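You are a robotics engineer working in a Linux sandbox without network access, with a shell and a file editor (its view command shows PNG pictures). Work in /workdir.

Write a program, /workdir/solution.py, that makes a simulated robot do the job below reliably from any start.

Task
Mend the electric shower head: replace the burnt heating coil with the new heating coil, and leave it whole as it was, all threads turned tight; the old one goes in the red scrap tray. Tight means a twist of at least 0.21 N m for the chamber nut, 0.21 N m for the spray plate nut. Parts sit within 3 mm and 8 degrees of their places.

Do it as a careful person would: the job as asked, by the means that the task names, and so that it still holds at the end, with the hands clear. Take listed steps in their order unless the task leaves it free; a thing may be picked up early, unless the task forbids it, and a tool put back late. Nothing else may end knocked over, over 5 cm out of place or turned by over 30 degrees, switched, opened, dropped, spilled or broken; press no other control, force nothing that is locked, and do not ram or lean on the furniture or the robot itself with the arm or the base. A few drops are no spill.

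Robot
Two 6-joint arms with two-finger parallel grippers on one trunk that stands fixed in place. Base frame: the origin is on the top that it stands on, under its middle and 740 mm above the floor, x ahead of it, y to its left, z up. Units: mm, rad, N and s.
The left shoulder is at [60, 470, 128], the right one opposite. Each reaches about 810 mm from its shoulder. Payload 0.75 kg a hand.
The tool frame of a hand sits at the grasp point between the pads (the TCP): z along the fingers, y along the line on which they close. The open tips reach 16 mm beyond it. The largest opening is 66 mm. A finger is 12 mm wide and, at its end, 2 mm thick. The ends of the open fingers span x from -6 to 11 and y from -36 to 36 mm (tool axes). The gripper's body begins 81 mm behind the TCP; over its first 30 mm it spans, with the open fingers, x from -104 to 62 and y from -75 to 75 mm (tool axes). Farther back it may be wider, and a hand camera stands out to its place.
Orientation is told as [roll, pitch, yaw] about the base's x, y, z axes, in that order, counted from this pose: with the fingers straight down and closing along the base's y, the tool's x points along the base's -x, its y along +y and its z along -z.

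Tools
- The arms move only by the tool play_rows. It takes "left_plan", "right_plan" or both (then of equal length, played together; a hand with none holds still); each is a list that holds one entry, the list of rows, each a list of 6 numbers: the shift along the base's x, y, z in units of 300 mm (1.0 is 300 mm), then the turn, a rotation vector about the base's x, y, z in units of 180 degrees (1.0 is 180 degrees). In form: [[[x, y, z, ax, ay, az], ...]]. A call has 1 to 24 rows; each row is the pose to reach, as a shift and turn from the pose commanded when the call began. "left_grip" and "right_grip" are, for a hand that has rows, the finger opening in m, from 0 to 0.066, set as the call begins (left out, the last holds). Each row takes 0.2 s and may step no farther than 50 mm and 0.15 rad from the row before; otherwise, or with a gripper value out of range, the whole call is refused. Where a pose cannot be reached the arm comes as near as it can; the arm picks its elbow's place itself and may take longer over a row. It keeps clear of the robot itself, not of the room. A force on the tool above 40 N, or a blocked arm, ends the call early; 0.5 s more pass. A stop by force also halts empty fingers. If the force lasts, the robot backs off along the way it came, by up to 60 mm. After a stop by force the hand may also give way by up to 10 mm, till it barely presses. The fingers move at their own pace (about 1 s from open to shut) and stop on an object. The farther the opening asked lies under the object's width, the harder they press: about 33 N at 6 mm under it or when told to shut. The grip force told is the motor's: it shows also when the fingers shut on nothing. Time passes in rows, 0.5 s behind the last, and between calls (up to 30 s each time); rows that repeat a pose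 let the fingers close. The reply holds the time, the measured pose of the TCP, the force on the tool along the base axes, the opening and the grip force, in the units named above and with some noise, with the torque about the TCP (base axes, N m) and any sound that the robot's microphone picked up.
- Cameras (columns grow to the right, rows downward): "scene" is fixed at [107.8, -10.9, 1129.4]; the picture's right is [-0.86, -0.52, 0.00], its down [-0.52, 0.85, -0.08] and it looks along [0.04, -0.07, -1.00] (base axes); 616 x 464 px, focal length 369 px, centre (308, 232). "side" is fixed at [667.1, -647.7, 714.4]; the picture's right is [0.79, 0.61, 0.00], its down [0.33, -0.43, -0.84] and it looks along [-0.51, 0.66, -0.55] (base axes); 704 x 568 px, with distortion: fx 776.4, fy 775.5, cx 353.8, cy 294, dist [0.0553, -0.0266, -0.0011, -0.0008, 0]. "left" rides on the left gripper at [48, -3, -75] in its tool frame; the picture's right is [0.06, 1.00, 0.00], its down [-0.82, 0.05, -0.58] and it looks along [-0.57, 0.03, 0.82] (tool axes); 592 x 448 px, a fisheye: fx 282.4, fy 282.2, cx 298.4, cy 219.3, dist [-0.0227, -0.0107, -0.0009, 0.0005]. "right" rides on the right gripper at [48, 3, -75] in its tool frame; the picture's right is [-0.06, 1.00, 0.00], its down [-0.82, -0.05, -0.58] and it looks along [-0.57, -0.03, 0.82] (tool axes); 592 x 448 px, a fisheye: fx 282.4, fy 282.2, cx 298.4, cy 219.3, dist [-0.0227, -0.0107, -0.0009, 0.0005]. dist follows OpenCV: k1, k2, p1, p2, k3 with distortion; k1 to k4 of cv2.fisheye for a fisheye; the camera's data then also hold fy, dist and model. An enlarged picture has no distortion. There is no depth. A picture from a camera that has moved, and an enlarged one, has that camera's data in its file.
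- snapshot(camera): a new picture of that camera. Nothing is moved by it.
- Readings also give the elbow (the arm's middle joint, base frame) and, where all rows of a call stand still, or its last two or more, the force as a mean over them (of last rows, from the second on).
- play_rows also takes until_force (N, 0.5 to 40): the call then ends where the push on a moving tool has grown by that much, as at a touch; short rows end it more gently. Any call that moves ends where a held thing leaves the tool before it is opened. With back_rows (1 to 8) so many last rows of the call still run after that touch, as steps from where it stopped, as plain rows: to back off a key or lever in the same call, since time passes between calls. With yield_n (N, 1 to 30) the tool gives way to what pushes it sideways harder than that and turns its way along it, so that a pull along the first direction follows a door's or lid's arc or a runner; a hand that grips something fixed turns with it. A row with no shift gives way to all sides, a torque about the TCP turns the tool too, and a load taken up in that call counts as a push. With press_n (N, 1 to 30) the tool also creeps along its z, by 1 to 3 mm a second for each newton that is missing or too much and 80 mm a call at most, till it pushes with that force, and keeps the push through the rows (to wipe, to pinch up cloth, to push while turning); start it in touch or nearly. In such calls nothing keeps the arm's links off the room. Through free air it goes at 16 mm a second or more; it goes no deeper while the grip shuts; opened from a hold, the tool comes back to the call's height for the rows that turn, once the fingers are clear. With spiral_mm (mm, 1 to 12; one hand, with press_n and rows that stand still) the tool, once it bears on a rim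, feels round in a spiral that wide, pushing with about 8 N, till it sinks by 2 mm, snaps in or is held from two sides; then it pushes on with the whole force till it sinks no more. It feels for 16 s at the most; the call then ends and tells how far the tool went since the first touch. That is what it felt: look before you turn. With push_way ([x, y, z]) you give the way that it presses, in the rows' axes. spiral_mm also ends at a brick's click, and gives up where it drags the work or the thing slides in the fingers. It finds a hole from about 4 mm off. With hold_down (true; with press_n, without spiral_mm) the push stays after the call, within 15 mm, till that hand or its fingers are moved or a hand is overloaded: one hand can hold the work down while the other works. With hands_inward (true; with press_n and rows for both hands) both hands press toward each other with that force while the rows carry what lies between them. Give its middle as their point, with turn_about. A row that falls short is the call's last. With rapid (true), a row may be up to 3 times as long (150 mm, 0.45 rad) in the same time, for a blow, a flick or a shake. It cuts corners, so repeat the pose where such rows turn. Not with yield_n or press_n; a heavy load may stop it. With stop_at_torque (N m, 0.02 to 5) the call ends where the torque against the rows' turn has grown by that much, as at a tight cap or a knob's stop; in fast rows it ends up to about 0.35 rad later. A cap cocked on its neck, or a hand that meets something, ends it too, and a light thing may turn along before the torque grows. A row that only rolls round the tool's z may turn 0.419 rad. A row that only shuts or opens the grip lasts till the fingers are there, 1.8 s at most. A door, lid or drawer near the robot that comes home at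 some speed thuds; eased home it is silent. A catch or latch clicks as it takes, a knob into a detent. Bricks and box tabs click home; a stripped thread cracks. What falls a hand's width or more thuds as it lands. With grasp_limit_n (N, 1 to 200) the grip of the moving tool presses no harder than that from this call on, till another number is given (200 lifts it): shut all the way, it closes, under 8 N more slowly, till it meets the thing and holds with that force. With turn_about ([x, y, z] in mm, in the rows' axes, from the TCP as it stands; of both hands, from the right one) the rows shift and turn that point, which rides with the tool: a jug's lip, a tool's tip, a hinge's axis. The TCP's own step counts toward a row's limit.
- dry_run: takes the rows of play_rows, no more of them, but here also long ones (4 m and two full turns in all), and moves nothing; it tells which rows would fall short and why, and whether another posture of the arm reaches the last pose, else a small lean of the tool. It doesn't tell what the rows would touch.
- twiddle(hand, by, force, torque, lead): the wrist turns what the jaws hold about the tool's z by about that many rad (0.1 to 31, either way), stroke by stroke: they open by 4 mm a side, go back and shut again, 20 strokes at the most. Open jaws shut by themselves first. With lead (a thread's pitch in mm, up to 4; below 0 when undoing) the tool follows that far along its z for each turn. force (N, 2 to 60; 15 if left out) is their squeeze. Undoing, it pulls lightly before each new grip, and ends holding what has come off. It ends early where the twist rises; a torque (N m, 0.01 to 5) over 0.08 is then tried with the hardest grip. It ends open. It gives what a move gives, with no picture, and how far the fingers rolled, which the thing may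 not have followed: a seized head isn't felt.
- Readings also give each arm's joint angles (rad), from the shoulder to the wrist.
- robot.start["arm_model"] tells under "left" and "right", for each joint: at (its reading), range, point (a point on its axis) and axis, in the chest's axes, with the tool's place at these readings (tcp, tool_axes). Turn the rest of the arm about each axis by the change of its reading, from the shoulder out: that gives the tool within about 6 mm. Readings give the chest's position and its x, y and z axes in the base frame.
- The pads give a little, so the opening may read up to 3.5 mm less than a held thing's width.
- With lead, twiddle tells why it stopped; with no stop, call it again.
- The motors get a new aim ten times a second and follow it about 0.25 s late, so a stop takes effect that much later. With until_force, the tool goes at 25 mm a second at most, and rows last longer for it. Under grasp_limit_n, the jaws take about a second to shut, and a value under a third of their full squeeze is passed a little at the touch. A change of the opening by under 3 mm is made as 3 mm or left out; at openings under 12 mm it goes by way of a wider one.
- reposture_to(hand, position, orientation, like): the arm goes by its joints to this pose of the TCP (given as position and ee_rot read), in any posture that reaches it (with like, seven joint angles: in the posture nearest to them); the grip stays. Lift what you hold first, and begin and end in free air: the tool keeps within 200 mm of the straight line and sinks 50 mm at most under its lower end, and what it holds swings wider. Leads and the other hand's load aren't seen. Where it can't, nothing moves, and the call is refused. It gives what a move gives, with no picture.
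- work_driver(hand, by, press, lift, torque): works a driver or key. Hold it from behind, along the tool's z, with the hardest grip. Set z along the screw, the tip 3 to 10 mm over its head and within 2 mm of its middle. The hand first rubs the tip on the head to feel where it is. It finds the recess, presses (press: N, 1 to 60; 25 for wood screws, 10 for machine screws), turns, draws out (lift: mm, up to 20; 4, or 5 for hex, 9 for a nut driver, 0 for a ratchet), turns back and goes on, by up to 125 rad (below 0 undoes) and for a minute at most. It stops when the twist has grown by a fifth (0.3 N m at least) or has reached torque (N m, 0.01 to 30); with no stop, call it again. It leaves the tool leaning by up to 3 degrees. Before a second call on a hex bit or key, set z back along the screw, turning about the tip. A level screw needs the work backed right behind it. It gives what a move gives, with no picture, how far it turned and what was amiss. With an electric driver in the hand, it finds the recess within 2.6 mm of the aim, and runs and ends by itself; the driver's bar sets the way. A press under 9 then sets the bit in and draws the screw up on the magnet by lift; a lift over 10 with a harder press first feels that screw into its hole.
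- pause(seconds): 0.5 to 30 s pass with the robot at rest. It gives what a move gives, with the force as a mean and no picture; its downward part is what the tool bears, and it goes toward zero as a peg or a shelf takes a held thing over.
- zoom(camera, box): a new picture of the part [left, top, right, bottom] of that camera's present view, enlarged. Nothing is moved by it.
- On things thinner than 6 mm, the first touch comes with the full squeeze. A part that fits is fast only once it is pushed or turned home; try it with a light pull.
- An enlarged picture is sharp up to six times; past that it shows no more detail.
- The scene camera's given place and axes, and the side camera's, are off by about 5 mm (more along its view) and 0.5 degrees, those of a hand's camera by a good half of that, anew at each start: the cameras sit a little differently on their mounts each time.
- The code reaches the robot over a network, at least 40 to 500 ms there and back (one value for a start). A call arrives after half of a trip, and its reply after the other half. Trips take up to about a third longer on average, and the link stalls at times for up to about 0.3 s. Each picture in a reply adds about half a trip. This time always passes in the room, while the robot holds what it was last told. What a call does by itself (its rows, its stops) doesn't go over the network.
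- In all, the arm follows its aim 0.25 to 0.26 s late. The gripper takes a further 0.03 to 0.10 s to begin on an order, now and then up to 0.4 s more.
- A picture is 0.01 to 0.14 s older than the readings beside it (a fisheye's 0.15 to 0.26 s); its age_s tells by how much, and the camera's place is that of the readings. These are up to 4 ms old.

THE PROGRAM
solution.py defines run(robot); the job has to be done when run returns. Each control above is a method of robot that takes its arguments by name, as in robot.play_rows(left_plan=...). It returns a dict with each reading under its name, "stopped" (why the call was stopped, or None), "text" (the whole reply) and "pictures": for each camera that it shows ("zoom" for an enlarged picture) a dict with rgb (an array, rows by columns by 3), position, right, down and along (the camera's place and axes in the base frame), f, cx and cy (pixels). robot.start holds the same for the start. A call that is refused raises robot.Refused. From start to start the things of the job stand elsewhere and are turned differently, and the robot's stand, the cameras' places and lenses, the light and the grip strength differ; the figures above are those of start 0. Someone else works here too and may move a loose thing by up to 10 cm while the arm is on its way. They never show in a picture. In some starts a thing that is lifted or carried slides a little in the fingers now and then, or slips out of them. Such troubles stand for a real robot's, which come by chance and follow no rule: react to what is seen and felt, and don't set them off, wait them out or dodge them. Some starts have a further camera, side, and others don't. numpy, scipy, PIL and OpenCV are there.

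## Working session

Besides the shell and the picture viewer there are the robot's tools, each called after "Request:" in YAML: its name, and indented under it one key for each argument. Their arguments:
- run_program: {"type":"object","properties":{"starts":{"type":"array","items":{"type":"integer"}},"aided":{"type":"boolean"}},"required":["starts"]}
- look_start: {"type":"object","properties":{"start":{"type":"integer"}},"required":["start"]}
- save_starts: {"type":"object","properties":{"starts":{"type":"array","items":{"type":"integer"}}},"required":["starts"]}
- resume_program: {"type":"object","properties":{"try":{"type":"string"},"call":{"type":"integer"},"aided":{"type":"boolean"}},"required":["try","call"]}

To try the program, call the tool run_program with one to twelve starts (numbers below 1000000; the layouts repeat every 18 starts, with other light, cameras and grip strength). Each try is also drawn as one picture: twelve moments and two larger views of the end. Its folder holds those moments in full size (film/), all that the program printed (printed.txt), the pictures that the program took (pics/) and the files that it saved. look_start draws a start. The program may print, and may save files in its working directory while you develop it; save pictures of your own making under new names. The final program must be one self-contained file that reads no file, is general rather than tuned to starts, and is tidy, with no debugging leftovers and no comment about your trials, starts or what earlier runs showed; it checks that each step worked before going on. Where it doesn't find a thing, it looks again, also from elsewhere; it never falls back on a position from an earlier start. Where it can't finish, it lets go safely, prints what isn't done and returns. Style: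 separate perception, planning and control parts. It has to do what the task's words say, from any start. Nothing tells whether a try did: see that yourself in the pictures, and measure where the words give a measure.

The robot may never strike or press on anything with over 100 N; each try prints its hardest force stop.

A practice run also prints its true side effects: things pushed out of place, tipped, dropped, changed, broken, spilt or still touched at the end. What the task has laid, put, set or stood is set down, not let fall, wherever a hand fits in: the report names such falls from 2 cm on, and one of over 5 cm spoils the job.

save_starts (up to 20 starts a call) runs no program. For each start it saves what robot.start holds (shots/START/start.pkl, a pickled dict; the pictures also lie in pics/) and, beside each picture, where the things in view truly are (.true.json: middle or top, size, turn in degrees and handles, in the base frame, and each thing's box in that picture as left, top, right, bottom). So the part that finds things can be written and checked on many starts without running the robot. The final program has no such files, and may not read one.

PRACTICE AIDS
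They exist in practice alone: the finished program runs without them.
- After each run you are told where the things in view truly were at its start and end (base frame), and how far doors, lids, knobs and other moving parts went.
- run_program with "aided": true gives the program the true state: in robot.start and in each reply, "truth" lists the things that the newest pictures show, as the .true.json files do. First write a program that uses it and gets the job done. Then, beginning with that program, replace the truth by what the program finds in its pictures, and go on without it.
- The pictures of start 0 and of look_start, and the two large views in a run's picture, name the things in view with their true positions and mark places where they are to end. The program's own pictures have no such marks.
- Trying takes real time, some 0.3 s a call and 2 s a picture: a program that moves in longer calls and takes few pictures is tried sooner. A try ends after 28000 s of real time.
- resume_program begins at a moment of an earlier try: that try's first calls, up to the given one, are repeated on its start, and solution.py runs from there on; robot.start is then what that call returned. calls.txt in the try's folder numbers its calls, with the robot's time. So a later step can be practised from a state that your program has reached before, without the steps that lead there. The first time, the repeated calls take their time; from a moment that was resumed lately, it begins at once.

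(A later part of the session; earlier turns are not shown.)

```bash
cd /workdir && cat src/20_perception.py
```

```text
# =============================================================================
# Perception
# =============================================================================

# Hue range (degrees), least saturation, and range of brightness
COLOURS = {"red": (-20, 9, 0.45, 40, 255), "orange": (10, 62, 0.22, 70, 255), "brass": (20, 65, 0.3, 25, 255),
           "blue": (180, 240, 0.2, 30, 255), "brown": (-15, 45, 0.12, 8, 190), "black": (0, 360, 0.0, 0, 125)}
FIT_UNITS = np.array([1, 1, 1, 0.01, 0.01, 0.01])


def colour_mask(view, colour):
    first, last, saturation, dark, bright = COLOURS[colour]
    hsv = cv2.cvtColor(cv2.GaussianBlur(view.rgb, (3, 3), 0).astype(np.float32) / 255, cv2.COLOR_RGB2HSV)
    return (((hsv[..., 0] - first) % 360 <= last - first) & (hsv[..., 1] >= saturation)
            & (hsv[..., 2] * 255 >= dark) & (hsv[..., 2] * 255 <= bright + 0.5)).astype(np.float32)


def log_image(view, blur):
    """The picture with equal steps for equal contrasts, blurred by so many pixels."""
    return np.log(cv2.GaussianBlur(view.rgb.astype(np.float32), (0, 0), max(blur, 0.5)) + 15)


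def square(half, step):
    """A level table of points round the origin."""
    steps = np.arange(-int(half / step), int(half / step) + 1) * step
    return np.stack([*np.meshgrid(steps, steps), np.zeros((len(steps),) * 2)], -1)


def mean_over(image, patch):
    """The mean of an image over a patch that is laid on each of its cells."""
    return cv2.filter2D(image, -1, (patch / patch.sum()).astype(np.float32), borderType=cv2.BORDER_CONSTANT)


def circle_votes(view, points, step, radius):
    """For each of a table of points, how much of a circle about it runs along edges: up to 1."""
    flat = view.sample(log_image(view, 0.6 * step * view.scale_at(points.mean((0, 1)))), points)
    dy, dx = np.gradient(flat, axis=(0, 1))
    edge = ((dx + 1j * dy) ** 2).sum(-1) / ((dx ** 2 + dy ** 2).sum(-1) + 0.004)
    around = square(radius + 2 * step, step)
    ring = np.maximum(1.2 - np.abs(radii(around) - radius) / step, 0)
    kernel = ring / ring.sum() * np.exp(-2j * np.arctan2(around[..., 1], around[..., 0]))
    return signal.fftconvolve(edge, kernel, "same").real


# --- parts with holes

def find_dark_dots(view, width):
    """Centres of dark dots, about so many pixels wide, on a light ground."""
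    grey = cv2.cvtColor(view.rgb, cv2.COLOR_RGB2GRAY)
    size = int(max(7, 2 * width)) | 1
    ground = cv2.morphologyEx(grey, cv2.MORPH_CLOSE, np.ones((size, size), np.uint8))
    depth = 1 - grey / np.maximum(ground, 1.0)
    least = 0.14 if width < 5 else 0.45
    count, labels, stats, _ = cv2.connectedComponentsWithStats(((depth > least) & (ground > 45)).astype(np.uint8))
    kept = [i for i in range(1, count) if max(stats[i, 2:4]) < size and stats[i, 4] > 0.15 * width ** 2]
    if not kept:
        return np.empty((0, 2))
    weights = np.clip(depth - least + 0.1, 0, 0.5 if width < 5 else 0.2)
    return np.array(ndimage.center_of_mass(weights, ndimage.grey_dilation(labels, 3), kept))[:, ::-1]


def match_holes(view, holes, guess, reach):
    """A pattern of holes near a guessed pose: its part's pose, and the holes matched (points, pixels); or None."""
    model, rings, level = holes.points, np.array(holes.rings), -holes.under_top
    enough = max(5, len(model) // 3)
    dots = find_dark_dots(view, holes.width * view.scale_at(guess.apply([0, 0, level])))
    dots = dots[radii(view.on_plane(view.rays(dots), guess, level)) < reach + 1.2 * rings[-1]]
    if len(dots) < enough:
        return None
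    rays = view.rays(dots)

    def flat(pose):
        return view.on_plane(rays, pose, level)

    def ring_error(points, scale=1.0):
        return radii(points) / scale - rings[np.abs(radii(points)[..., None] / scale - rings).argmin(-1)]

    centres = square(reach, 1.5).reshape(-1, 3)
    crowd = cKDTree(flat(guess)).query_ball_point(centres, 1.15 * rings[-1], return_length=True)
    centres = centres[crowd >= min(crowd.max(), 1.5 * enough)]
    offsets = flat(guess)[None] - centres[:, None]
    score, scale = max((((1 / (1 + ring_error(offsets, scale) ** 2)).sum(1), scale)
                        for scale in np.arange(0.88, 1.13, 0.03)), key=lambda vote: vote[0].max())
    centre = guess.apply(centres[score.argmax()] + level * UP)
    pose = Pose(view.pose.p + (centre - view.pose.p) / scale - level * guess.axis, guess.R)
    for softness in (1.0, 0.3):
        pose = pose.varied(least_squares(lambda x: np.r_[ring_error(flat(pose.varied(x))), 3 * x[3:]], np.zeros(6),
                                         loss="cauchy", f_scale=softness, x_scale=FIT_UNITS, max_nfev=25).x)
    tree, points = cKDTree(model), flat(pose)
    spin = min(np.radians(np.arange(-45, 45, 0.5)),
               key=lambda angle: np.minimum(tree.query(points @ turn(UP * angle))[0], 3).sum())
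    pose = Pose(pose.p, pose.R @ turn(UP * spin))
    for tolerance in (1.2 + 0.15 * holes.width, 0.7):
        miss, index = tree.query(flat(pose))
        good = miss < tolerance
        if good.sum() < enough:
            return None
        points, pixels = model[index[good]], dots[good]
        pose = pose.varied(least_squares(lambda x: (view.project(pose.varied(x).apply(points)) - pixels).ravel(),
                                         np.zeros(6), loss="soft_l1", f_scale=0.3, x_scale=FIT_UNITS, max_nfev=25).x)
    return pose, points, pixels


# --- parts with round edges

def edge_points(view, image, pose, radius, z, window):
    """The rays to the strongest edges within a window on each side of a circle."""
    outward = circle(1, 0, int(np.clip(5 * radius, 24, 120)))
    offsets = np.linspace(-window, window, 25)
    points = pose.apply(outward[:, None] * (radius + offsets)[:, None] + UP * z)
    slope = np.linalg.norm(np.gradient(view.sample(image, points), offsets, axis=1), axis=2)
    peaks = (slope[:, 1:-1] >= slope[:, 2:]) & (slope[:, 1:-1] > slope[:, :-2])
    strength = peaks * slope[:, 1:-1]
    best = (strength * np.exp(-(offsets[1:-1] / window) ** 2)).argmax(1)
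    rows = np.arange(len(best))
    found = (strength[rows, best] > 0.1) & view.shows(view.project(points[:, 12]), 4)
    return view.rays(view.project(points[rows, best + 1][found])), len(best)


def fit_edges(view, edges, guess, spread):
    """Lay circles on a picture's edges; gives the pose and the share of the first circle that was found."""
    image, change = log_image(view, 0.2 * view.scale_at(guess.p)), np.zeros(5)
    for window in (2.0, 1.2, 0.7):
        found = [edge_points(view, image, guess.varied(change), radius, z, window) for radius, z in edges]

        def misses(x):
            return [radii(view.on_plane(rays, guess.varied(x), z)) - radius
                    for (rays, _), (radius, z) in zip(found, edges)]

        def cost(x):
            miss = np.concatenate(misses(x)) / (0.25 * window)
            return np.r_[np.sign(miss) * np.sqrt(np.log1p(miss ** 2)), x / spread]

        change = least_squares(cost, change, x_scale=FIT_UNITS[:5], max_nfev=15).x
    return guess.varied(change), float((np.abs(misses(change)[0]) < 0.3 + 0.004 * edges[0][0]).sum() / found[0][1])


def match_edges(view, part, guess, reach, rise, tilt):
    """A part's round top near a guessed pose, or None."""
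    radius = part.edges[0][0]
    step = max(0.035 * radius, 0.7 / view.scale_at(guess.p))
    grid, face = square(reach + radius + 4 * step, step), radii(square(radius, step))
    paint = colour_mask(view, part.colour) if part.colour else np.ones(view.size[::-1], np.float32)
    candidates = []
    for lift in np.linspace(-rise, rise, 2 * int(rise / 4) + 1) * (rise >= 4):
        points = guess.apply(grid + UP * lift)
        votes = circle_votes(view, points, step, radius) * (radii(grid) <= reach)
        votes *= mean_over(view.sample(paint, points), (face > 0.5 * radius) & (face < 0.9 * radius))
        candidates.append((votes.max(), Pose(points.reshape(-1, 3)[votes.argmax()], guess.R)))
    votes, pose = max(candidates, key=lambda candidate: candidate[0])
    if votes < 0.15:
        return None
    pose, share = fit_edges(view, part.edges, pose, np.array([3, 3, 3, tilt, tilt]))
    return pose if share > 0.45 else None


def find_part(view, part, guess, reach, rise=0.0, tilt=0.005):
    """A part's pose, sought so far beside and above or below a guess, and about so much tilted from it; or None."""
    if not view.shows(view.project(guess.p), -reach * view.scale_at(guess.p)):
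        return None
    if part.holes is None:
        pose = match_edges(view, part, guess, reach, rise, tilt)
    else:
        pose = (match_holes(view, part.holes, guess, reach) or [None])[0]
    if pose is None or abs(np.dot(pose.p - guess.p, guess.axis)) > rise + 8:
        return None
    return pose if angle_between(pose.axis, guess.axis) < 0.3 else None


def find_tip(view, guess):
    """The tip of the upright stud within a few mm of a guess at its height, or None."""
    step, grid, level = 0.1, square(11, 0.1), Pose(guess)
    near = square(5, step)
    outline = view.on_plane(view.rays(view.project(STUD_END + guess)), level)[:, :2]
    inside = np.zeros(near.shape[:2], np.uint8)
    cv2.fillConvexPoly(inside, cv2.convexHull(np.round(outline / step + len(near) // 2).astype(np.int32)), 1)
    outside = ndimage.distance_transform_edt(inside == 0) * step
    brass = view.sample(colour_mask(view, "brass"), grid + guess)
    score = (mean_over(brass, inside * (radii(near) < 4))
             - mean_over(brass, (outside > 0) & (outside < 1.2) & (radii(near) < 4))) * (radii(grid) < 5)
    return guess + grid.reshape(-1, 3)[score.argmax()] if score.max() > 0.7 else None


# --- wide views

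def peaks(score, points, apart, least):
    """The points at a score's local maxima, best first."""
    rows, columns = np.nonzero((score == ndimage.maximum_filter(score, apart)) & (score > least))
    order = np.argsort(-score[rows, columns])
    return list(points[rows[order], columns[order]])


def find_heads(view, middle, half):
    """Places where a white disc bears a black nut, likeliest first."""
    step = 3.0
    grid, around = square(half, step) + middle, radii(square(50, step))
    light = log_image(view, 0.5).min(-1)
    face = view.sample(light, grid + UP * (PLATE.top - PLATE.holes.under_top))
    nut = view.sample(light, grid + UP * PLATE_NUT.top)
    band = (around > 30) & (around < 47)
    white = mean_over(face, band)
    mottle = np.sqrt(np.maximum(mean_over(face ** 2, band) - white ** 2, 0))
    contrast = np.minimum(white - mean_over(nut, (around > 3) & (around < 12)), 1.0) - 2 * mottle
    rim = circle_votes(view, grid + UP * (PLATE.top - PLATE.holes.under_top), step, 53)
    return [at_height(p, 0) for p in peaks(np.minimum(contrast, 2 * rim), grid, 15, 0.2)[:3]]


def find_pipe(views, stud):
    """The bearing of the pipe from the stud, or None."""
    bearings = np.radians(np.arange(360.0))
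    along = np.stack([np.cos(bearings), np.sin(bearings), 0 * bearings], -1)[:, None]
    across, lengths = np.cross(UP, along), np.linspace(72, PIPE_END - 4, 12)[:, None]
    score = 0
    for view in views:
        light = log_image(view, 0.5).min(-1)

        def strip(offset):
            return view.sample(light, at_height(stud, PIPE_HEIGHT) + lengths * along + offset * across)

        middle = np.min([strip(offset) for offset in (-7, 0, 7)], 0)
        flanks = [strip(side * (PIPE_RADIUS + 5)) for side in (-1, 1)]
        score = score + np.clip(middle - np.max(flanks, 0), 0, 0.4).mean(1) * (np.min(flanks, (0, 2)) > 3.5)
    score = ndimage.gaussian_filter1d(score, 2.0, mode="wrap") / len(views)
    return wrap(bearings[score.argmax()]) if score.max() > 0.08 else None


def find_patches(view, colour, z, middle, half, step=2.0):
    """Patches of a colour as they would lie at height z: their smallest rectangles, and the area in that colour."""
    grid = square(half, step) + at_height(middle, z)
    mask = (view.sample(colour_mask(view, colour), grid) > 0.5).astype(np.uint8)
    count, labels = cv2.connectedComponents(cv2.morphologyEx(mask, cv2.MORPH_CLOSE, np.ones((5, 5), np.uint8)))
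    patches = []
    for label in range(1, count):
        points = grid[(labels == label) & (mask > 0)][:, :2].astype(np.float32)
        if len(points) * step ** 2 > 200:
            centre, sides, angle = cv2.minAreaRect(points)
            patches.append((at_height(centre, z), np.array(sides), np.radians(angle), len(points) * step ** 2))
    return patches


def find_tray(view, middle, half):
    """The tray's middle, with x along its longer side; or None."""
    for centre, sides, angle, area in find_patches(view, "red", TRAY_HEIGHT, middle, half):
        if 85 < sides.min() < 125 and 110 < sides.max() < 160 and area > 0.6 * sides.prod():
            return Pose(at_height(centre, 0), turn(UP * (angle + np.pi / 2 * sides.argmax())))
    return None


def find_places(view, part, middle, half):
    """Middles of the patches that have a part's colour and size, nearest first."""
    places = [centre for centre, sides, _, area in find_patches(view, part.colour, part.height / 2, middle, half)
              if 1.3 * part.radius < sides.min() and sides.max() < 2.4 * part.radius + part.height
              and area > 0.3 * sides.prod()]
    return sorted(places, key=lambda place: radii(place - middle))


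def fit_coil(views, middle):
    """The new coil's pose, standing or not, from its outline in views from two sides; or None."""
    directions = circle(1, 0, 24)[:, :2].T
    outlines = []
    for view in views:
        size = int(3 * view.scale_at(middle)) | 1
        mask = cv2.morphologyEx(colour_mask(view, "orange").astype(np.uint8), cv2.MORPH_OPEN, np.ones((3, 3)))
        count, labels, stats, centres = cv2.connectedComponentsWithStats(cv2.dilate(mask, np.ones((size, size))))
        near = np.linalg.norm(centres - view.project(middle), axis=1) < 32 * view.scale_at(middle)
        pixels = np.argwhere((near & (stats[:, 4] > 8 * size ** 2))[labels] & (mask > 0))[:, ::-1]
        if len(pixels) == 0:
            return None
        outlines.append((pixels @ directions).max(0))

    def misfit(x, start):
        points = start.varied(x).apply(COIL_FLANGES + UP * NEW_COIL.height / 2)
        return np.concatenate([((view.project(points) @ directions).max(0) - outline) / view.scale_at(middle)
                               for view, outline in zip(views, outlines)])

    fits = []
    for axis in (UP, *circle(1, 0, 4), -UP + [0.1, 0, 0]):
        start = Pose(middle, turn_onto(UP, axis))
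        fit = least_squares(misfit, np.zeros(6), args=(start,), loss="soft_l1", f_scale=0.5, x_scale=FIT_UNITS,
                            max_nfev=30)
        fits.append((float(np.abs(fit.fun).mean()), start.varied(fit.x)))
    miss, pose = min(fits, key=lambda fit: fit[0])
    return Pose(pose.p + pose.axis * NEW_COIL.height / 2, turn_onto(UP, pose.axis)) if miss < 0.8 else None


def bare_table(view, points, step):
    """Which of a table of points are seen to lie on the wide, plain grey table top."""
    image = log_image(view, 0.8)
    flat = view.sample(image, points)
    grey = flat.mean(-1)
    lines = np.abs(cv2.Laplacian(image.mean(-1), -1, ksize=3))
    plain = ((np.hypot(*np.gradient(grey, step)) < 0.02) & (view.sample(cv2.dilate(lines, None), points) < 0.15)
             & (np.ptp(flat, axis=-1) < 0.3) & (grey > 4.0) & view.shows(view.project(points)))
    labels, count = ndimage.label(ndimage.binary_opening(plain, iterations=2))
    areas = np.bincount(labels.ravel()) * step ** 2
    areas[0] = 0
    shades = np.array(ndimage.median(grey, labels, np.arange(count + 1)))
    return ((areas > 20000) & (np.abs(shades - shades[areas.argmax()]) < 0.2))[labels]
```

```bash
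cd /workdir && cat src/30_calibration.py src/40_planning.py src/50_arm.py
```

```text
class Calibration:
    """How an arm truly stands: joint offsets, shift of its foot, and its camera's seat on the hand."""

    SPREAD = np.r_[0.03, 0.008, 0.008, 0.05, 0.05, 0.04, [2.5] * 3, [0.006] * 3, [3.0] * 3]

    def __init__(self, kinematics, mount):
        self.kinematics, self.told_mount = kinematics, mount
        self.errors = np.zeros(15)

    @property
    def mount(self):
        return Pose(self.told_mount.p + self.errors[12:], turn(self.errors[9:12]) @ self.told_mount.R)

    def tool(self, q):
        """The tool's true pose at these readings."""
        return self.kinematics.forward(q + self.errors[:6]).shifted(self.errors[6:9])

    def joints(self, tool, seed):
        """The readings at which the tool truly has this pose, or None."""
        q = self.kinematics.inverse(tool.shifted(-self.errors[6:9]), seed + self.errors[:6])
        return None if q is None else q - self.errors[:6]

    def fit(self, sightings, plate, doubt):
        """Fit the errors to sightings (readings, view, holes, pixels) of the level spray plate, whose place is known
        to within some doubt. Gives the plate's pose and the worst view's misfit in mm."""

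        def plate_at(x):
            return upright(plate.p[:2] + x[15:17], PLATE.top, plate.yaw + x[17])

        def misfits(x):
            self.errors = x[:15]
            for q, view, points, pixels in sightings:
                local = ((self.tool(q) * self.mount).inverse() * plate_at(x)).apply(points)
                yield (view.project_local(local) - pixels).ravel() * norm(local.mean(0)) / view.focal[0]

        spread = np.r_[self.SPREAD, doubt, doubt, 0.3]
        best = least_squares(lambda x: np.concatenate([0.5 * x / spread, *misfits(x)]),
                             np.r_[self.errors, 0, 0, 0], x_scale=spread, max_nfev=20).x
        return plate_at(best), max(float(np.sqrt(np.mean(miss ** 2))) for miss in misfits(best))


# =============================================================================
# Planning: where things go, and how the hands stand to them
# =============================================================================

BENCH_MIDDLE, BENCH_HALF = np.array([150.0, 0.0, 0.0]), 420.0
POLE_RADIUS = 22.0  # the robot's camera pole, at the origin
HAND_BALLS, HAND_BALL_RADIUS = np.array([[0, -50, -96], [0, 50, -96], [-82, 0, -115], [48, 0, -75]]), 32.0
SIGHT_HEIGHT, TRAVEL_HEIGHT = 168.0, 190.0

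# Back from the stud, height, roll, pitch and sideways lean of each look that calibrates an arm
SURVEY_STANCES = ((20, 190, 0, 0, 0), (0, 170, 2.2, 0, 0), (0, 170, -2.2, 0, 0), (0, 175, 0, 0.3, 0),
                  (20, 175, 0, -0.2, 0), (0, 175, 0, 0, 0.3), (0, 175, 0, 0, -0.2))


class Bench:
    """A map of where the table top is bare."""

    STEP = 4.0

    def __init__(self):
        self.points = square(BENCH_HALF, self.STEP) + BENCH_MIDDLE
        self.bare = np.zeros(self.points.shape[:2], bool)

    def take_in(self, view):
        seen_steeply = radii(self.points - view.pose.p) < 0.65 * view.pose.p[2]
        self.bare |= bare_table(view, self.points, self.STEP) & seen_steeply

    def _at(self, layer, points):
        cells = np.moveaxis((points - self.points[0, 0])[..., 1::-1], -1, 0) / self.STEP
        return ndimage.map_coordinates(layer.astype(float), cells, order=0)

    def surrounds(self, point):
        """Whether something there would stand on the table, rather than on the floor or in the leaflet."""
        return self._at(self.bare, circle(100) + point).mean() > 0.2

    def free_spot(self, arm, radius, near, obstacles):
        """A bare spot in easy reach, clear of the obstacles (point, radius), and with room for the hand over it."""
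        room = ndimage.distance_transform_edt(np.pad(self.bare, 1))[1:-1, 1:-1] * self.STEP
        offsets = self.points - at_height(arm.shoulder, 0)
        reach = radii(offsets)
        outward = offsets / np.maximum(reach, 1)[..., None]
        free = (room > radius + 12) & (reach > 200) & (reach < 410) & (radii(self.points) > 190)
        for point, size in obstacles:
            free &= radii(self.points - point) > max(radius, 40) + max(size, 40) + 12
        cost = radii(self.points - near)
        for ahead, aside in ((110, 0), (0, 80), (0, -80), (0, 140), (0, -140)):
            under_hand = self.points + ahead * outward + aside * np.cross(UP, outward)
            cost += np.maximum(30 - self._at(room, under_hand), 0)
        require(free.any(), "there is no free spot on the table")
        return self.points[free][cost[free].argmin()]


def pole_gap(tool):
    return radii(tool.apply(HAND_BALLS)).min() - POLE_RADIUS - HAND_BALL_RADIUS


def passing_height(part):
    """The TCP's height at which a held part passes over the stud."""
    return STUD_TIP + part.height + part.hold + 14


def viewpoint(arm, point, z):
    """The hand upright at a height, as near over a point as the pole and the arm's length let it."""
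    point = heading(bearing(point)) * max(radii(point), 150)
    reach = np.clip(radii(point - arm.shoulder), 150, np.sqrt(588 ** 2 - (z + 72) ** 2))
    return arm.over(arm.shoulder + reach * heading(arm.facing(point)), z)


def survey_stance(arm, stud, back, z, pitch, lean):
    outward = heading(arm.facing(stud))
    place = viewpoint(arm, stud - back * outward, max(z, 220)).p
    away_from_pole = -np.sign(arm.shoulder[1])
    return Pose(at_height(place, z), turn(outward * lean * away_from_pole) @ arm.over(place, z, pitch=pitch).R)


def work_site(home, holder):
    """Where the head (stud and pipe) is to stand: between the arms, with its pipe toward the one that holds it."""
    stud = np.array([np.clip(home.p[0], 160, 195), -10 * np.sign(holder.shoulder[1]), 0])
    return upright(stud, 0, holder.facing(stud) + np.pi)


def holder_lane(site):
    """The ground (point, radius) that the holding hand needs, from the head to its wrist."""
    return [(site.p, 95), *((site.apply([along, 0, 0]), 72) for along in (110, 160, 210))]


def pipe_grip(arm, head):
    return arm.over(head.apply([96, 0, 0]), PIPE_HEIGHT + 6, pitch=np.radians(60))


def stud_grip(arm, head):
    return arm.over(head.p - 6 * heading(arm.facing(head.p)), STUD_TIP - 11, pitch=np.radians(82))


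def plan_arc(shoulder, start, goal):
    """Poses from start to goal that swing about the shoulder at the shorter reach of the two."""
    inner = min((start, goal), key=lambda pose: radii(pose.p - shoulder))
    first, last, own = (bearing(pose.p - shoulder) for pose in (start, goal, inner))
    if abs(last - first) < 0.15:
        return [goal]
    swings = [Pose(shoulder, turn(UP * (facing - own))) * Pose(-shoulder)
              for facing in np.linspace(first, last, 2 + int(abs(last - first) / 0.25))]
    arc = [swing * inner for swing in swings]
    return arc if inner is goal else [*arc[1:], goal]


def plan_carry(arm, start, goal, z):
    """Tool poses that take the head by its middle round the pole, and turn it on the way."""
    twist, sweep = wrap(goal.yaw - start.yaw), wrap(bearing(goal.p) - bearing(start.p))
    even_roll = (arm.facing(goal.p) - arm.facing(start.p) - twist) / 2

    def way(roll):
        return [Pose(at_height(heading(bearing(start.p) + share * sweep)
                               * ((1 - share) * radii(start.p) + share * radii(goal.p)), z),
                     turn(UP * twist * share) @ arm.over(start.p, z, roll).R) for share in np.linspace(0, 1, 7)]

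    return max((way(even_roll + extra) for extra in (0, 0.4, -0.4, 0.8, -0.8)),
               key=lambda poses: min(25, *map(pole_gap, poses)))


def plan_coil_move(arm, coil, spot):
    """Tool poses at which to take the new coil and to set it down at a spot: upright, or a stage nearer to that.
    A lying coil is first laid across the arm; from there the hand can tip it up by leaning over sideways."""
    middle = coil.apply([0, 0, -0.42 * NEW_COIL.height]) + 3 * UP
    outward = heading(arm.facing(middle))
    lengthwise = unit(at_height(coil.axis, 0)) if coil.tilt < 2.7 else np.cross(UP, outward)
    hinge = np.cross(lengthwise, UP)
    if coil.tilt < 0.8:
        take = Pose(coil.apply(UP * NEW_COIL.hold), turn_onto(UP, coil.axis) @ arm.over(coil.p, 0).R)
        axes = arm.over(spot, 0).R
    elif abs(hinge @ outward) > 0.93 and (radii(middle - spot) < 40 or coil.tilt >= 2.7):
        across = tool_axes(bearing(-lengthwise))
        take, axes = Pose(middle, turn(-0.78 * hinge) @ across), turn(0.64 * hinge) @ across
    else:
        roll = wrap(bearing(lengthwise) - bearing(outward), np.pi)
        take, axes = arm.over(middle, middle[2], roll), arm.over(spot, 0, np.copysign(np.pi / 2, roll)).R
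    lowest = (Pose(np.zeros(3), axes) * take.inverse() * coil).apply(COIL_FLANGES)[:, 2].min()
    return take, Pose(at_height(spot, -lowest), axes)


# =============================================================================
# Control: one arm
# =============================================================================

OPEN, FULL_SQUEEZE = 66.0, 200.0
LATTICE = np.mgrid[-1:1:13j, -1:1:13j, -1:1:13j].reshape(3, -1).T


class Arm:
    """Moves a hand to true poses, allowing for the calibration and for the joints' friction."""

    # Reading less aim of each joint after it has moved forward, and backward; refined as the arm works.
    SLACK = np.array([[-2, 4, 4, -2, -6, -2], [2, 21, 18, 2, 1, 2]]) / 1000
    SLACK_DRIFT = np.array([18, 25, 20, 10, 12, 12]) / 1000
    STIFFNESS = np.array([43, 175, 175, 10, 37, 9]) * 1e3  # N mm / rad
    REST = 4  # rows that the joints need to creep to their place

    def __init__(self, robot, side):
        start = robot.start
        self.robot, self.side = robot, side
        self.kinematics = Kinematics(start["arm_model"][side], np.array(start["chest position"]))
        self.shoulder = self.kinematics.points[1]
        self.lens = View(start["pictures"][side])
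        self.calibration = Calibration(self.kinematics, self.kinematics.home.inverse() * self.lens.pose)
        self.slack, self.heard = self.SLACK.copy(), ""
        self.load = self.grasp = None  # the part in the hand, and its pose in the tool's frame
        self._read(start)
        self.aim, self.aim_exact = self.q - self.slack.mean(0), False

    def _ask(self, control, **arguments):
        try:
            return getattr(self.robot, control)(**arguments)
        except self.robot.Refused as refusal:
            raise Trouble(f"the robot refuses: {refusal}") from refusal

    def _read(self, reply):
        roll, pitch, yaw = reply[self.side + "_ee_rot"]
        told = Pose(reply[self.side + "_position"],
                    turn([0, 0, yaw]) @ turn([0, pitch, 0]) @ turn([roll, 0, 0]) @ FINGERS_DOWN)
        self.q = self._joints_at(told, self.kinematics.angles(reply[self.side + "_joint angles"]))
        self.width = reply[self.side + "_width"]
        self.twist = float(np.dot(reply[self.side + "_ft_torque"], told.axis))
        self.stopped = reply.get("stopped") or ("out of reach" if "out of reach" in reply.get("text", "") else "")
        self.heard += str(reply.get("heard", ""))

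    def _joints_at(self, told, seed):
        q = self.kinematics.inverse(told, seed)
        return q if q is not None and np.abs(q - seed).max() < 0.08 else seed

    # --- poses

    @property
    def pose(self):
        return self.calibration.tool(self.q)

    @property
    def pitch(self):
        return angle_between(self.pose.axis, -UP)

    def facing(self, point):
        """The yaw at which the hand faces away from its shoulder."""
        return bearing(point - self.shoulder)

    def over(self, point, z, roll=0.0, pitch=0.0):
        """The hand over a point, facing away from its shoulder, then rolled anticlockwise from above."""
        return Pose(at_height(point, z), tool_axes(self.facing(point), pitch, -roll))

    def plumb(self, point):
        """The hand at a point, fingers straight down, and rolled as it is now."""
        return Pose(point, turn_onto(self.pose.axis, -UP) @ self.pose.R)

    def posture(self, goal, wrist):
        """Joint readings for a pose, with the wrist bent down (1) or up (-1)."""
        q = self.calibration.joints(goal, np.array([self.facing(goal.p), -0.2, 2.0, 0, 0.9 * wrist, 0]))
        require(self.kinematics.allows(q) and abs(q[3]) < 1.5, f"the {self.side} hand can't reach {goal.p.round()}")
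        return q

    # --- pictures

    def look(self, box=None):
        """A picture of the hand's camera, or of a part of it enlarged, with the camera's true pose."""
        if box is None:
            view = View(self._ask("snapshot", camera=self.side)["pictures"][self.side])
        else:
            view = View(self._ask("zoom", camera=self.side, box=box)["pictures"]["zoom"])
        self.q = self._joints_at(view.pose * self.calibration.told_mount.inverse(), self.q)
        view.pose = self.pose * self.calibration.mount
        return view

    def look_at(self, centre, radius):
        """An enlarged picture of a ball."""
        self.lens.pose = self.pose * self.calibration.mount
        return self.look(self.lens.box_round(centre, radius))

    def sight(self, part, guess, reach, rise=0.0, tilt=0.005):
        return find_part(self.look_at(guess.p, part.radius + reach + 8), part, guess, reach, rise, tilt)

    # --- rows

    def _in_rows(self, aims):
        """The aims, with more between them where a step is too long for one row."""
        rows = []
        for before, after in zip([self.aim, *aims], aims):
            here, there = self.kinematics.forward(before), self.kinematics.forward(after)
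            longest_turn = 0.41 if np.array_equal(before[:5], after[:5]) else 0.14
            count = max(norm(there.p - here.p) / 45, norm(turn_vector(there.R @ here.R.T)) / longest_turn, 1)
            rows += list(np.linspace(before, after, int(np.ceil(count)) + 1)[1:])
        return rows

    def play(self, aims, grip=None, **options):
        """Play joint aims as rows; tells whether all of them ran."""
        aims = self._in_rows(aims)
        if grip is not None:
            options[self.side + "_grip"] = float(np.clip(grip, 0, OPEN)) / 1000
        for first in range(0, len(aims), 24):
            origin, batch = self.kinematics.forward(self.aim), aims[first:first + 24]
            rows = [np.r_[(pose.p - origin.p) / 300, turn_vector(pose.R @ origin.R.T) / np.pi].tolist()
                    for pose in map(self.kinematics.forward, batch)]
            self._read(self._ask("play_rows", **{self.side + "_plan": [rows]}, **options))
            if self.stopped:
                self.aim, self.aim_exact = self.q, False
                return False
            self.aim = batch[-1]
        return True

    def restate_aim(self):
        """Give the aim as a pose of its own: rows count from the last command, which a stop leaves unknown."""
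        pose = self.kinematics.forward(self.aim)
        R = pose.R @ FINGERS_DOWN
        angles = np.array([np.arctan2(R[2, 1], R[2, 2]), -np.arcsin(R[2, 0]), np.arctan2(R[1, 0], R[0, 0])])
        self.aim_exact = True
        with suppress(Trouble):
            self._read(self._ask("reposture_to", hand=self.side, position=pose.p.tolist(), orientation=angles.tolist(),
                                 like=np.insert(self.aim * self.kinematics.signs, 2, 0).tolist()))

    def _learn_slack(self, ways):
        """Take in how far the joints trail after they were driven forward (1), backward (-1) or not (0)."""
        trail, width = self.q - self.aim, self.SLACK[1] - self.SLACK[0]
        low = np.where(ways == 0, np.clip(self.slack[0], trail - 1.6 * width, trail), trail - width * (ways < 0))
        high = np.where(ways == 0, np.clip(self.slack[1], trail, trail + 1.6 * width), trail + width * (ways > 0))
        self.slack = np.clip([low, high], self.SLACK - self.SLACK_DRIFT, self.SLACK + self.SLACK_DRIFT)

    # --- moves

    def _follow(self, path, grip=None, rest=False, touching=False):
        """Run along joint readings, each joint's aim leading it by its slack."""
        trail, aims = path[0] - self.aim, []
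        for before, after in zip(path, path[1:]):
            trail = np.clip(trail - 6 * (after - before), *self.slack)
            aims.append(after - trail)
        done = self.play(aims + aims[-1:] * (self.REST * rest), grip)
        require(done or touching, f"the {self.side} hand was stopped: {self.stopped}")
        if rest and not touching:
            ways = (trail <= self.slack[0]) * 1 - (trail >= self.slack[1])
            self._learn_slack(np.where(np.abs(path[-1] - path[max(-4, -len(path))]) > 0.006, ways, 0))

    def move(self, *poses, pace=25.0, **options):
        """Go along straight lines through the poses, pace mm a row."""
        origin, path = self.pose, [self.q]
        for goal in poses:
            swing = norm(turn_vector(goal.R @ origin.R.T))
            count = int(np.ceil(max(norm(goal.p - origin.p) / pace, swing / min(0.11, pace / 80), 1)))
            for k in range(1, count + 1):
                q = self.calibration.joints(origin.towards(goal, k / count), path[-1])
                require(self.kinematics.allows(q, -0.04) and np.abs(q - path[-1]).max() < 0.6,
                        f"the {self.side} hand can't reach {goal.p.round()}")
                path.append(q)
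            origin = goal
        self._follow(path, **options)

    def swing(self, q):
        """Go by the joints to these readings."""
        here, there = self.pose, self.calibration.tool(q)
        count = max(norm(there.p - here.p) / 28, norm(turn_vector(there.R @ here.R.T)) / 0.1,
                    np.abs(q - self.q)[:5].max() / 0.11, 1)
        self._follow(list(np.linspace(self.q, q, int(np.ceil(count)) + 1)))

    def roll(self, to, step=0.4, wait=0, hold=0, **options):
        """Turn the last joint alone to an aim, with so many still rows before and after."""
        count = max(1, int(np.ceil(abs(to - self.aim[5]) / step)))
        angles = [*[self.aim[5]] * wait, *np.linspace(self.aim[5], to, count + 1)[1:], *[to] * hold]
        return self.play([np.r_[self.aim[:5], angle] for angle in angles], **options)

    def nudge(self, goal, point=np.zeros(3), height_weight=0.5, touching=False):
        """A small, exact step of a point of the tool. The aim is only shifted: the arm takes turns inexactly."""
        pose, jacobian = self.kinematics.jacobian(self.q + self.calibration.errors[:6])
        levers = jacobian[:3] + np.cross(jacobian[3:].T, pose.R @ point).T
        per_shift = np.linalg.inv(jacobian)[:, :3]
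        miss = goal.apply(point) - self.pose.apply(point)
        lean = turn_vector(turn_onto(pose.axis, goal.axis))
        across_tool = np.eye(3) - np.outer(pose.axis, pose.axis)
        shift = miss
        for spread in (9.0, 3.0, 1.0, 0.3):
            shifts = shift + spread * LATTICE
            aims = self.aim + shifts @ per_shift.T
            steps = np.clip(self.q, aims + self.slack[0], aims + self.slack[1]) - self.q
            cost = ((((steps @ levers.T - miss) * [1, 1, height_weight]) ** 2).sum(1)
                    + (((steps @ jacobian[3:].T @ across_tool - lean) * 20) ** 2).sum(1) + 1e-3 * (shifts ** 2).sum(1))
            shift = shifts[cost.argmin()]
        aim = self._joints_at(self.kinematics.forward(self.aim).shifted(shift), self.aim + per_shift @ shift)
        before = self.q
        require(self.play([aim] * (1 + self.REST)), f"the {self.side} hand was stopped: {self.stopped}")
        if not touching:
            self._learn_slack(np.where(np.abs(self.q - before) > 0.002, np.sign(self.q - before), 0))

    def settle(self, goal, across=0.8, height=1.3, tries=4, point=np.zeros(3)):
        """Correct the pose until a point of the tool is where the goal has it, or nearly."""
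        for _ in range(tries):
            miss = goal.apply(point) - self.pose.apply(point)
            if norm(miss) > 8 or angle_between(self.pose.axis, goal.axis) > 0.025:
                self.move(goal, pace=8, rest=True)
            elif radii(miss) > across or abs(miss[2]) > height:
                self.nudge(goal, point, across / height)
            else:
                break

    def reach(self, goal, **tolerances):
        """Go the last short way to a pose, exactly."""
        self.move(goal, pace=8, rest=True)
        self.settle(goal, **tolerances)
        require(norm(goal.p - self.pose.p) < 5, f"something is in the {self.side} hand's way")

    def rise(self, z, pace=12):
        if self.pose.p[2] < z - 4:
            self.move(Pose(at_height(self.pose.p, z), self.pose.R), pace=pace)

    def travel(self, goal, top=TRAVEL_HEIGHT):
        """Go up to a height, across, and down to the goal. An empty hand opens on the way."""
        turned = norm(turn_vector(goal.R @ self.pose.R.T)) > 0.1
        if norm(goal.p - self.pose.p) < 4 and not turned and self.aim_exact:
            return
        if radii(goal.p - self.pose.p) < 25 and not turned:
            top = goal.p[2]
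        self.rise(top)
        if not self.aim_exact:
            self.restate_aim()
        if abs(self.aim[5]) > 1.7:
            self.roll(0)
        above = Pose(at_height(goal.p, max(top, goal.p[2])), goal.R)
        descends = above.p[2] > goal.p[2] + 1
        self.move(*plan_arc(self.shoulder, self.pose, above), pace=30, rest=not descends,
                  grip=None if self.load else OPEN)
        if descends:
            self.move(goal, pace=12, rest=True)

    def _folded(self, facing):
        return self.over(self.shoulder + 240 * heading(facing), 320)

    def retire(self, facing):
        """Draw the arm back and up, out of the way, to face one way."""
        if self.q[4] < 0.15:
            present = self.facing(self.pose.p)
            self.swing(self.posture(self.over(self.pose.p - 20 * heading(present), self.pose.p[2] + 72,
                                              pitch=self.pitch), -1))
            self.swing(self.posture(self._folded(present), 1))
        self.travel(self._folded(facing))

    def reach_from_side(self, goal):
        """Go to a pose with the fingers raised well forward, which takes the wrist over to its other side."""
        facing = self.facing(goal.p)
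        self.retire(facing)
        self.swing(self.posture(goal.shifted(72 * UP - 20 * heading(facing)), -1))
        self.move(goal.shifted(28 * UP), pace=12, rest=True)
        self.reach(goal, across=1.5, height=2, tries=3)

    def bear_down(self, force, start=None):
        """Press straight down (pull up, if negative) with about this force, from these readings."""
        q = self.q if start is None else start
        aim = q - self.slack.mean(0) - self.kinematics.jacobian(q)[1][2] * force / self.STIFFNESS
        aim[[0, 3, 5]] = self.aim[[0, 3, 5]]
        count = 2 + int(norm(self.kinematics.forward(aim).p - self.kinematics.forward(self.aim).p) / 10)
        return self.play([*np.linspace(self.aim, aim, count + 1)[1:], aim])

    def lower(self, z):
        """Go straight down to a height, or until something is in the way."""
        start = self.pose
        for height in np.linspace(start.p[2], z, 2 + int(max(start.p[2] - z, 0) / 8))[1:]:
            self.move(Pose(at_height(start.p, height), start.R), pace=4, touching=True)
            if self.stopped or self.pose.p[2] > height + 8:
                break

    # --- fingers

    def grip(self, opening, **options):
        """Set the fingers' opening with the hand at rest."""
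        self.play([self.aim], opening, **options)
        for _ in range(4):
            before = self.width
            if abs(before - opening) < 1.5:
                break
            self.play([self.aim] * 2)
            if abs(self.width - before) < 0.3:
                break

    def holds(self, width):
        return abs(self.width - width) < min(5.5, width / 2)

    def clasp(self, width, squeeze=FULL_SQUEEZE):
        self.grip(0, grasp_limit_n=float(squeeze))
        require(self.holds(width), f"the {self.side} hand has missed its grip")

    def take(self, part, place, grip=None):
        """Grip a part that has this pose: from straight above, unless a pose of the tool is given."""
        self.reach(grip or self.over(place.p, place.p[2] + part.hold))
        self.clasp(part.width, part.squeeze)
        self.load, self.grasp = part, self.pose.inverse() * place

    def check_load(self):
        require(self.holds(self.load.width), f"the {self.load.name} has slipped out")

    def let_go(self):
        self.load = None
        if self.width < OPEN - 2:
            self.grip(OPEN)
```

```bash
cd /workdir && cat src/60_lookout.py
```

```text
# =============================================================================
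# Control: looking for things, and keeping track of them
# =============================================================================

class Lookout:
    """Takes the cameras to where they show a thing, and notes what they have shown."""

    def __init__(self, robot, arms):
        self.robot, self.arms = robot, arms
        self.bench = Bench()
        self.head = None  # at the stud's foot, with x along the pipe
        self.tray = None
        self.places = {}  # the pose of each part that is not on the stud

    def nearest_arm(self, point):
        return min(self.arms, key=lambda arm: radii(point - arm.shoulder))

    def obstacles(self, but):
        return [(self.tray.p, 85), *((place.p, part.radius) for part, place in self.places.items() if part is not but)]

    # --- from afar

    def scene_view(self):
        for arm in self.arms:
            arm.retire(0)
        view = View(self.robot.snapshot(camera="scene")["pictures"]["scene"])
        self.bench = Bench()
        self.bench.take_in(view)
        return view

    def hand_views(self, arm):
        for share in (0.45, 0.75, 1.05):
            arm.retire(share * arm.facing(BENCH_MIDDLE))
            view = arm.look()
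            self.bench.take_in(view)
            yield view
        arm.retire(0)

    def wide_views(self):
        """Views of the whole table, one after another for as long as more are wanted."""
        yield self.scene_view()
        for arm in self.arms:
            yield from self.hand_views(arm)

    def views_round(self, arm, point):
        """Views of a place from both sides, past what the hand holds, and then wide ones."""
        aside = np.cross(UP, heading(arm.facing(point)))
        for side in sorted((aside, -aside), key=lambda way: radii(point + way - arm.pose.p)):
            arm.travel(viewpoint(arm, point + 140 * side, 200))
            yield arm.look()
        yield from self.wide_views()

    def seek_tray(self, views):
        for view in views:
            tray = find_tray(view, BENCH_MIDDLE, BENCH_HALF)
            if tray:
                self.tray = tray
                return
        raise Trouble("the scrap tray isn't to be seen")

    def in_tray(self, part):
        return part in self.places and bool(np.all(np.abs(self.tray.inverse().apply(self.places[part].p)[:2]) < [52, 37]))

    # --- the head

    def calibrate(self, arm, doubt):
        """Look at the spray plate from several stances, and fit the arm's errors; tells whether they fit."""
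        arm.calibration.errors = np.zeros(15)
        anchor = plate = upright(self.head.p, PLATE.top)
        sightings, misfit = [], np.inf
        for back, z, roll, pitch, lean in SURVEY_STANCES:
            arm.travel(survey_stance(arm, plate.p, back, z, pitch, lean), top=0)
            if roll:
                arm.roll(roll, hold=2)
            view = arm.look()
            found = match_holes(view, PLATE.holes, plate, 25 if sightings else 50)
            if found:
                anchor = anchor if sightings else upright(anchor.p, PLATE.top, found[0].yaw)
                sightings.append((arm.q, view, *found[1:]))
                plate, misfit = arm.calibration.fit(sightings, anchor, doubt)
            elif not sightings:
                break
        if len(sightings) < 5 or misfit > 0.7:
            arm.calibration.errors = np.zeros(15)
            return False
        self.head = upright(plate.p, 0, self.head.yaw)
        return True

    def seek_head(self):
        """Find the head on the table; gives the arm that is nearest to it, calibrated."""
        for view in self.wide_views():
            for place in filter(self.bench.surrounds, find_heads(view, BENCH_MIDDLE, BENCH_HALF - 40)):
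                self.head = upright(place, 0, find_pipe([view], place) or 0.0)
                arm = self.nearest_arm(place)
                if self.calibrate(arm, doubt=10):
                    return arm
                arm.retire(0)
        raise Trouble("the shower head isn't to be seen")

    def _note_head(self, view, reach):
        """Find the widest part of the head that lies open to view."""
        for part in (PLATE, BOWL, BODY):
            found = find_part(view, part, upright(self.head.p, part.top), reach)
            if found:
                self.head = upright(view.levelled(found.p, part.top), 0, self.head.yaw)
                return True
        return False

    def sight_head(self, arm):
        """Note where the head stands and which way its pipe points."""
        for reach, spin in ((25, 0), (130, 0), (130, 2.1), (130, -2.1)):
            beside = self.head.p + 45 * heading(self.head.yaw + spin) + 10 * heading(arm.facing(self.head.p))
            arm.travel(viewpoint(arm, beside, 210))
            if self._note_head(arm.look_at(at_height(self.head.p, 80), reach + 70), reach):
                pipe = find_pipe([arm.look()], self.head.p)
                if pipe is not None:
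                    self.head = upright(self.head.p, 0, pipe)
                    return
        raise Trouble("the shower head isn't to be seen")

    def sight_stud(self, arm):
        """Note from close by where the stud is; gives the view."""
        for _ in range(2):
            arm.travel(arm.over(self.head.p, SIGHT_HEIGHT))
            view = arm.look_at(at_height(self.head.p, 90), 68)
            if self._note_head(view, 12):
                tip = find_tip(view, at_height(self.head.p, STUD_TIP))
                self.head = self.head if tip is None else upright(tip, 0, self.head.yaw)
                return view
            self.sight_head(arm)
        raise Trouble("the stud isn't to be seen")

    # --- the parts

    def sight_on_stud(self, arm, part):
        """The pose of a part at or near its seat, or None."""
        view = self.sight_stud(arm)
        guess = upright(self.head.p, part.top + 2)
        found = find_part(view, part, guess, 6, 4)
        for roll in (1.2, -1.2):
            if not found:
                arm.roll(roll, hold=2)
                found = arm.sight(part, guess, 6, 4)
        if found:
            self.places.pop(part, None)
        return found

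    def _guesses(self, arm, part):
        """Where a part may stand on the table: where it was left, or wherever wider looks show the like of it."""
        if part in self.places:
            yield self.places[part]
        middle = self.places.get(part, self.head).p
        for offset in (np.zeros(3), *circle(150, 0, 4)):
            arm.travel(viewpoint(arm, middle + offset, 200))
            found = arm.sight(part, upright(middle + offset, part.height), 130, 4)
            if found and all(radii(found.p - point) > 25 for point, _ in self.obstacles(part)[1:]):
                yield found

    def sight_on_table(self, arm, part):
        """The pose of a part that stands upright off the head, or None."""
        for guess in self._guesses(arm, part):
            low = max(85, guess.p[2] + part.hold + 45)
            arm.travel(arm.over(guess.p, SIGHT_HEIGHT if radii(guess.p - self.head.p) < 105 else low))
            found = arm.sight(part, upright(guess.p, guess.p[2]), 18, 4)
            if found and radii(found.p - self.head.p) > 20:
                self.places[part] = found
                return found
        return None

    def locate(self, arm, part):
        """The pose of a part, on the stud or off it; it is sought first where it was left."""
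        searches = [self.sight_on_stud, self.sight_on_table]
        for search in reversed(searches) if part in self.places else searches:
            found = search(arm, part)
            if found:
                return found
        raise Trouble(f"the {part.name} isn't to be seen")

    def _new_coil_guesses(self):
        if NEW_COIL in self.places:
            yield self.places[NEW_COIL].apply([0, 0, -NEW_COIL.height / 2])
        for view in self.wide_views():
            for place in find_places(view, NEW_COIL, BENCH_MIDDLE, BENCH_HALF):
                in_reach = 120 < radii(place - self.nearest_arm(place).shoulder) < 500
                if in_reach and self.bench.surrounds(place) and radii(place - self.head.p) > 70:
                    yield place

    def examine_new_coil(self):
        """Find the new coil on the table, standing or not; gives the arm that is over it."""
        for place in self._new_coil_guesses():
            arm = self.nearest_arm(place)
            arm.travel(arm.over(place, SIGHT_HEIGHT if radii(place - self.head.p) < 130 else 120))
            views = []
            for roll in (0.9, -0.9):
                arm.roll(roll, hold=2)
                views.append(arm.look_at(place, 60))
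            coil = fit_coil(views, place)
            if coil:
                self.places[NEW_COIL] = coil
                return arm
            arm.retire(0)
        raise Trouble("the new coil isn't to be seen")
```

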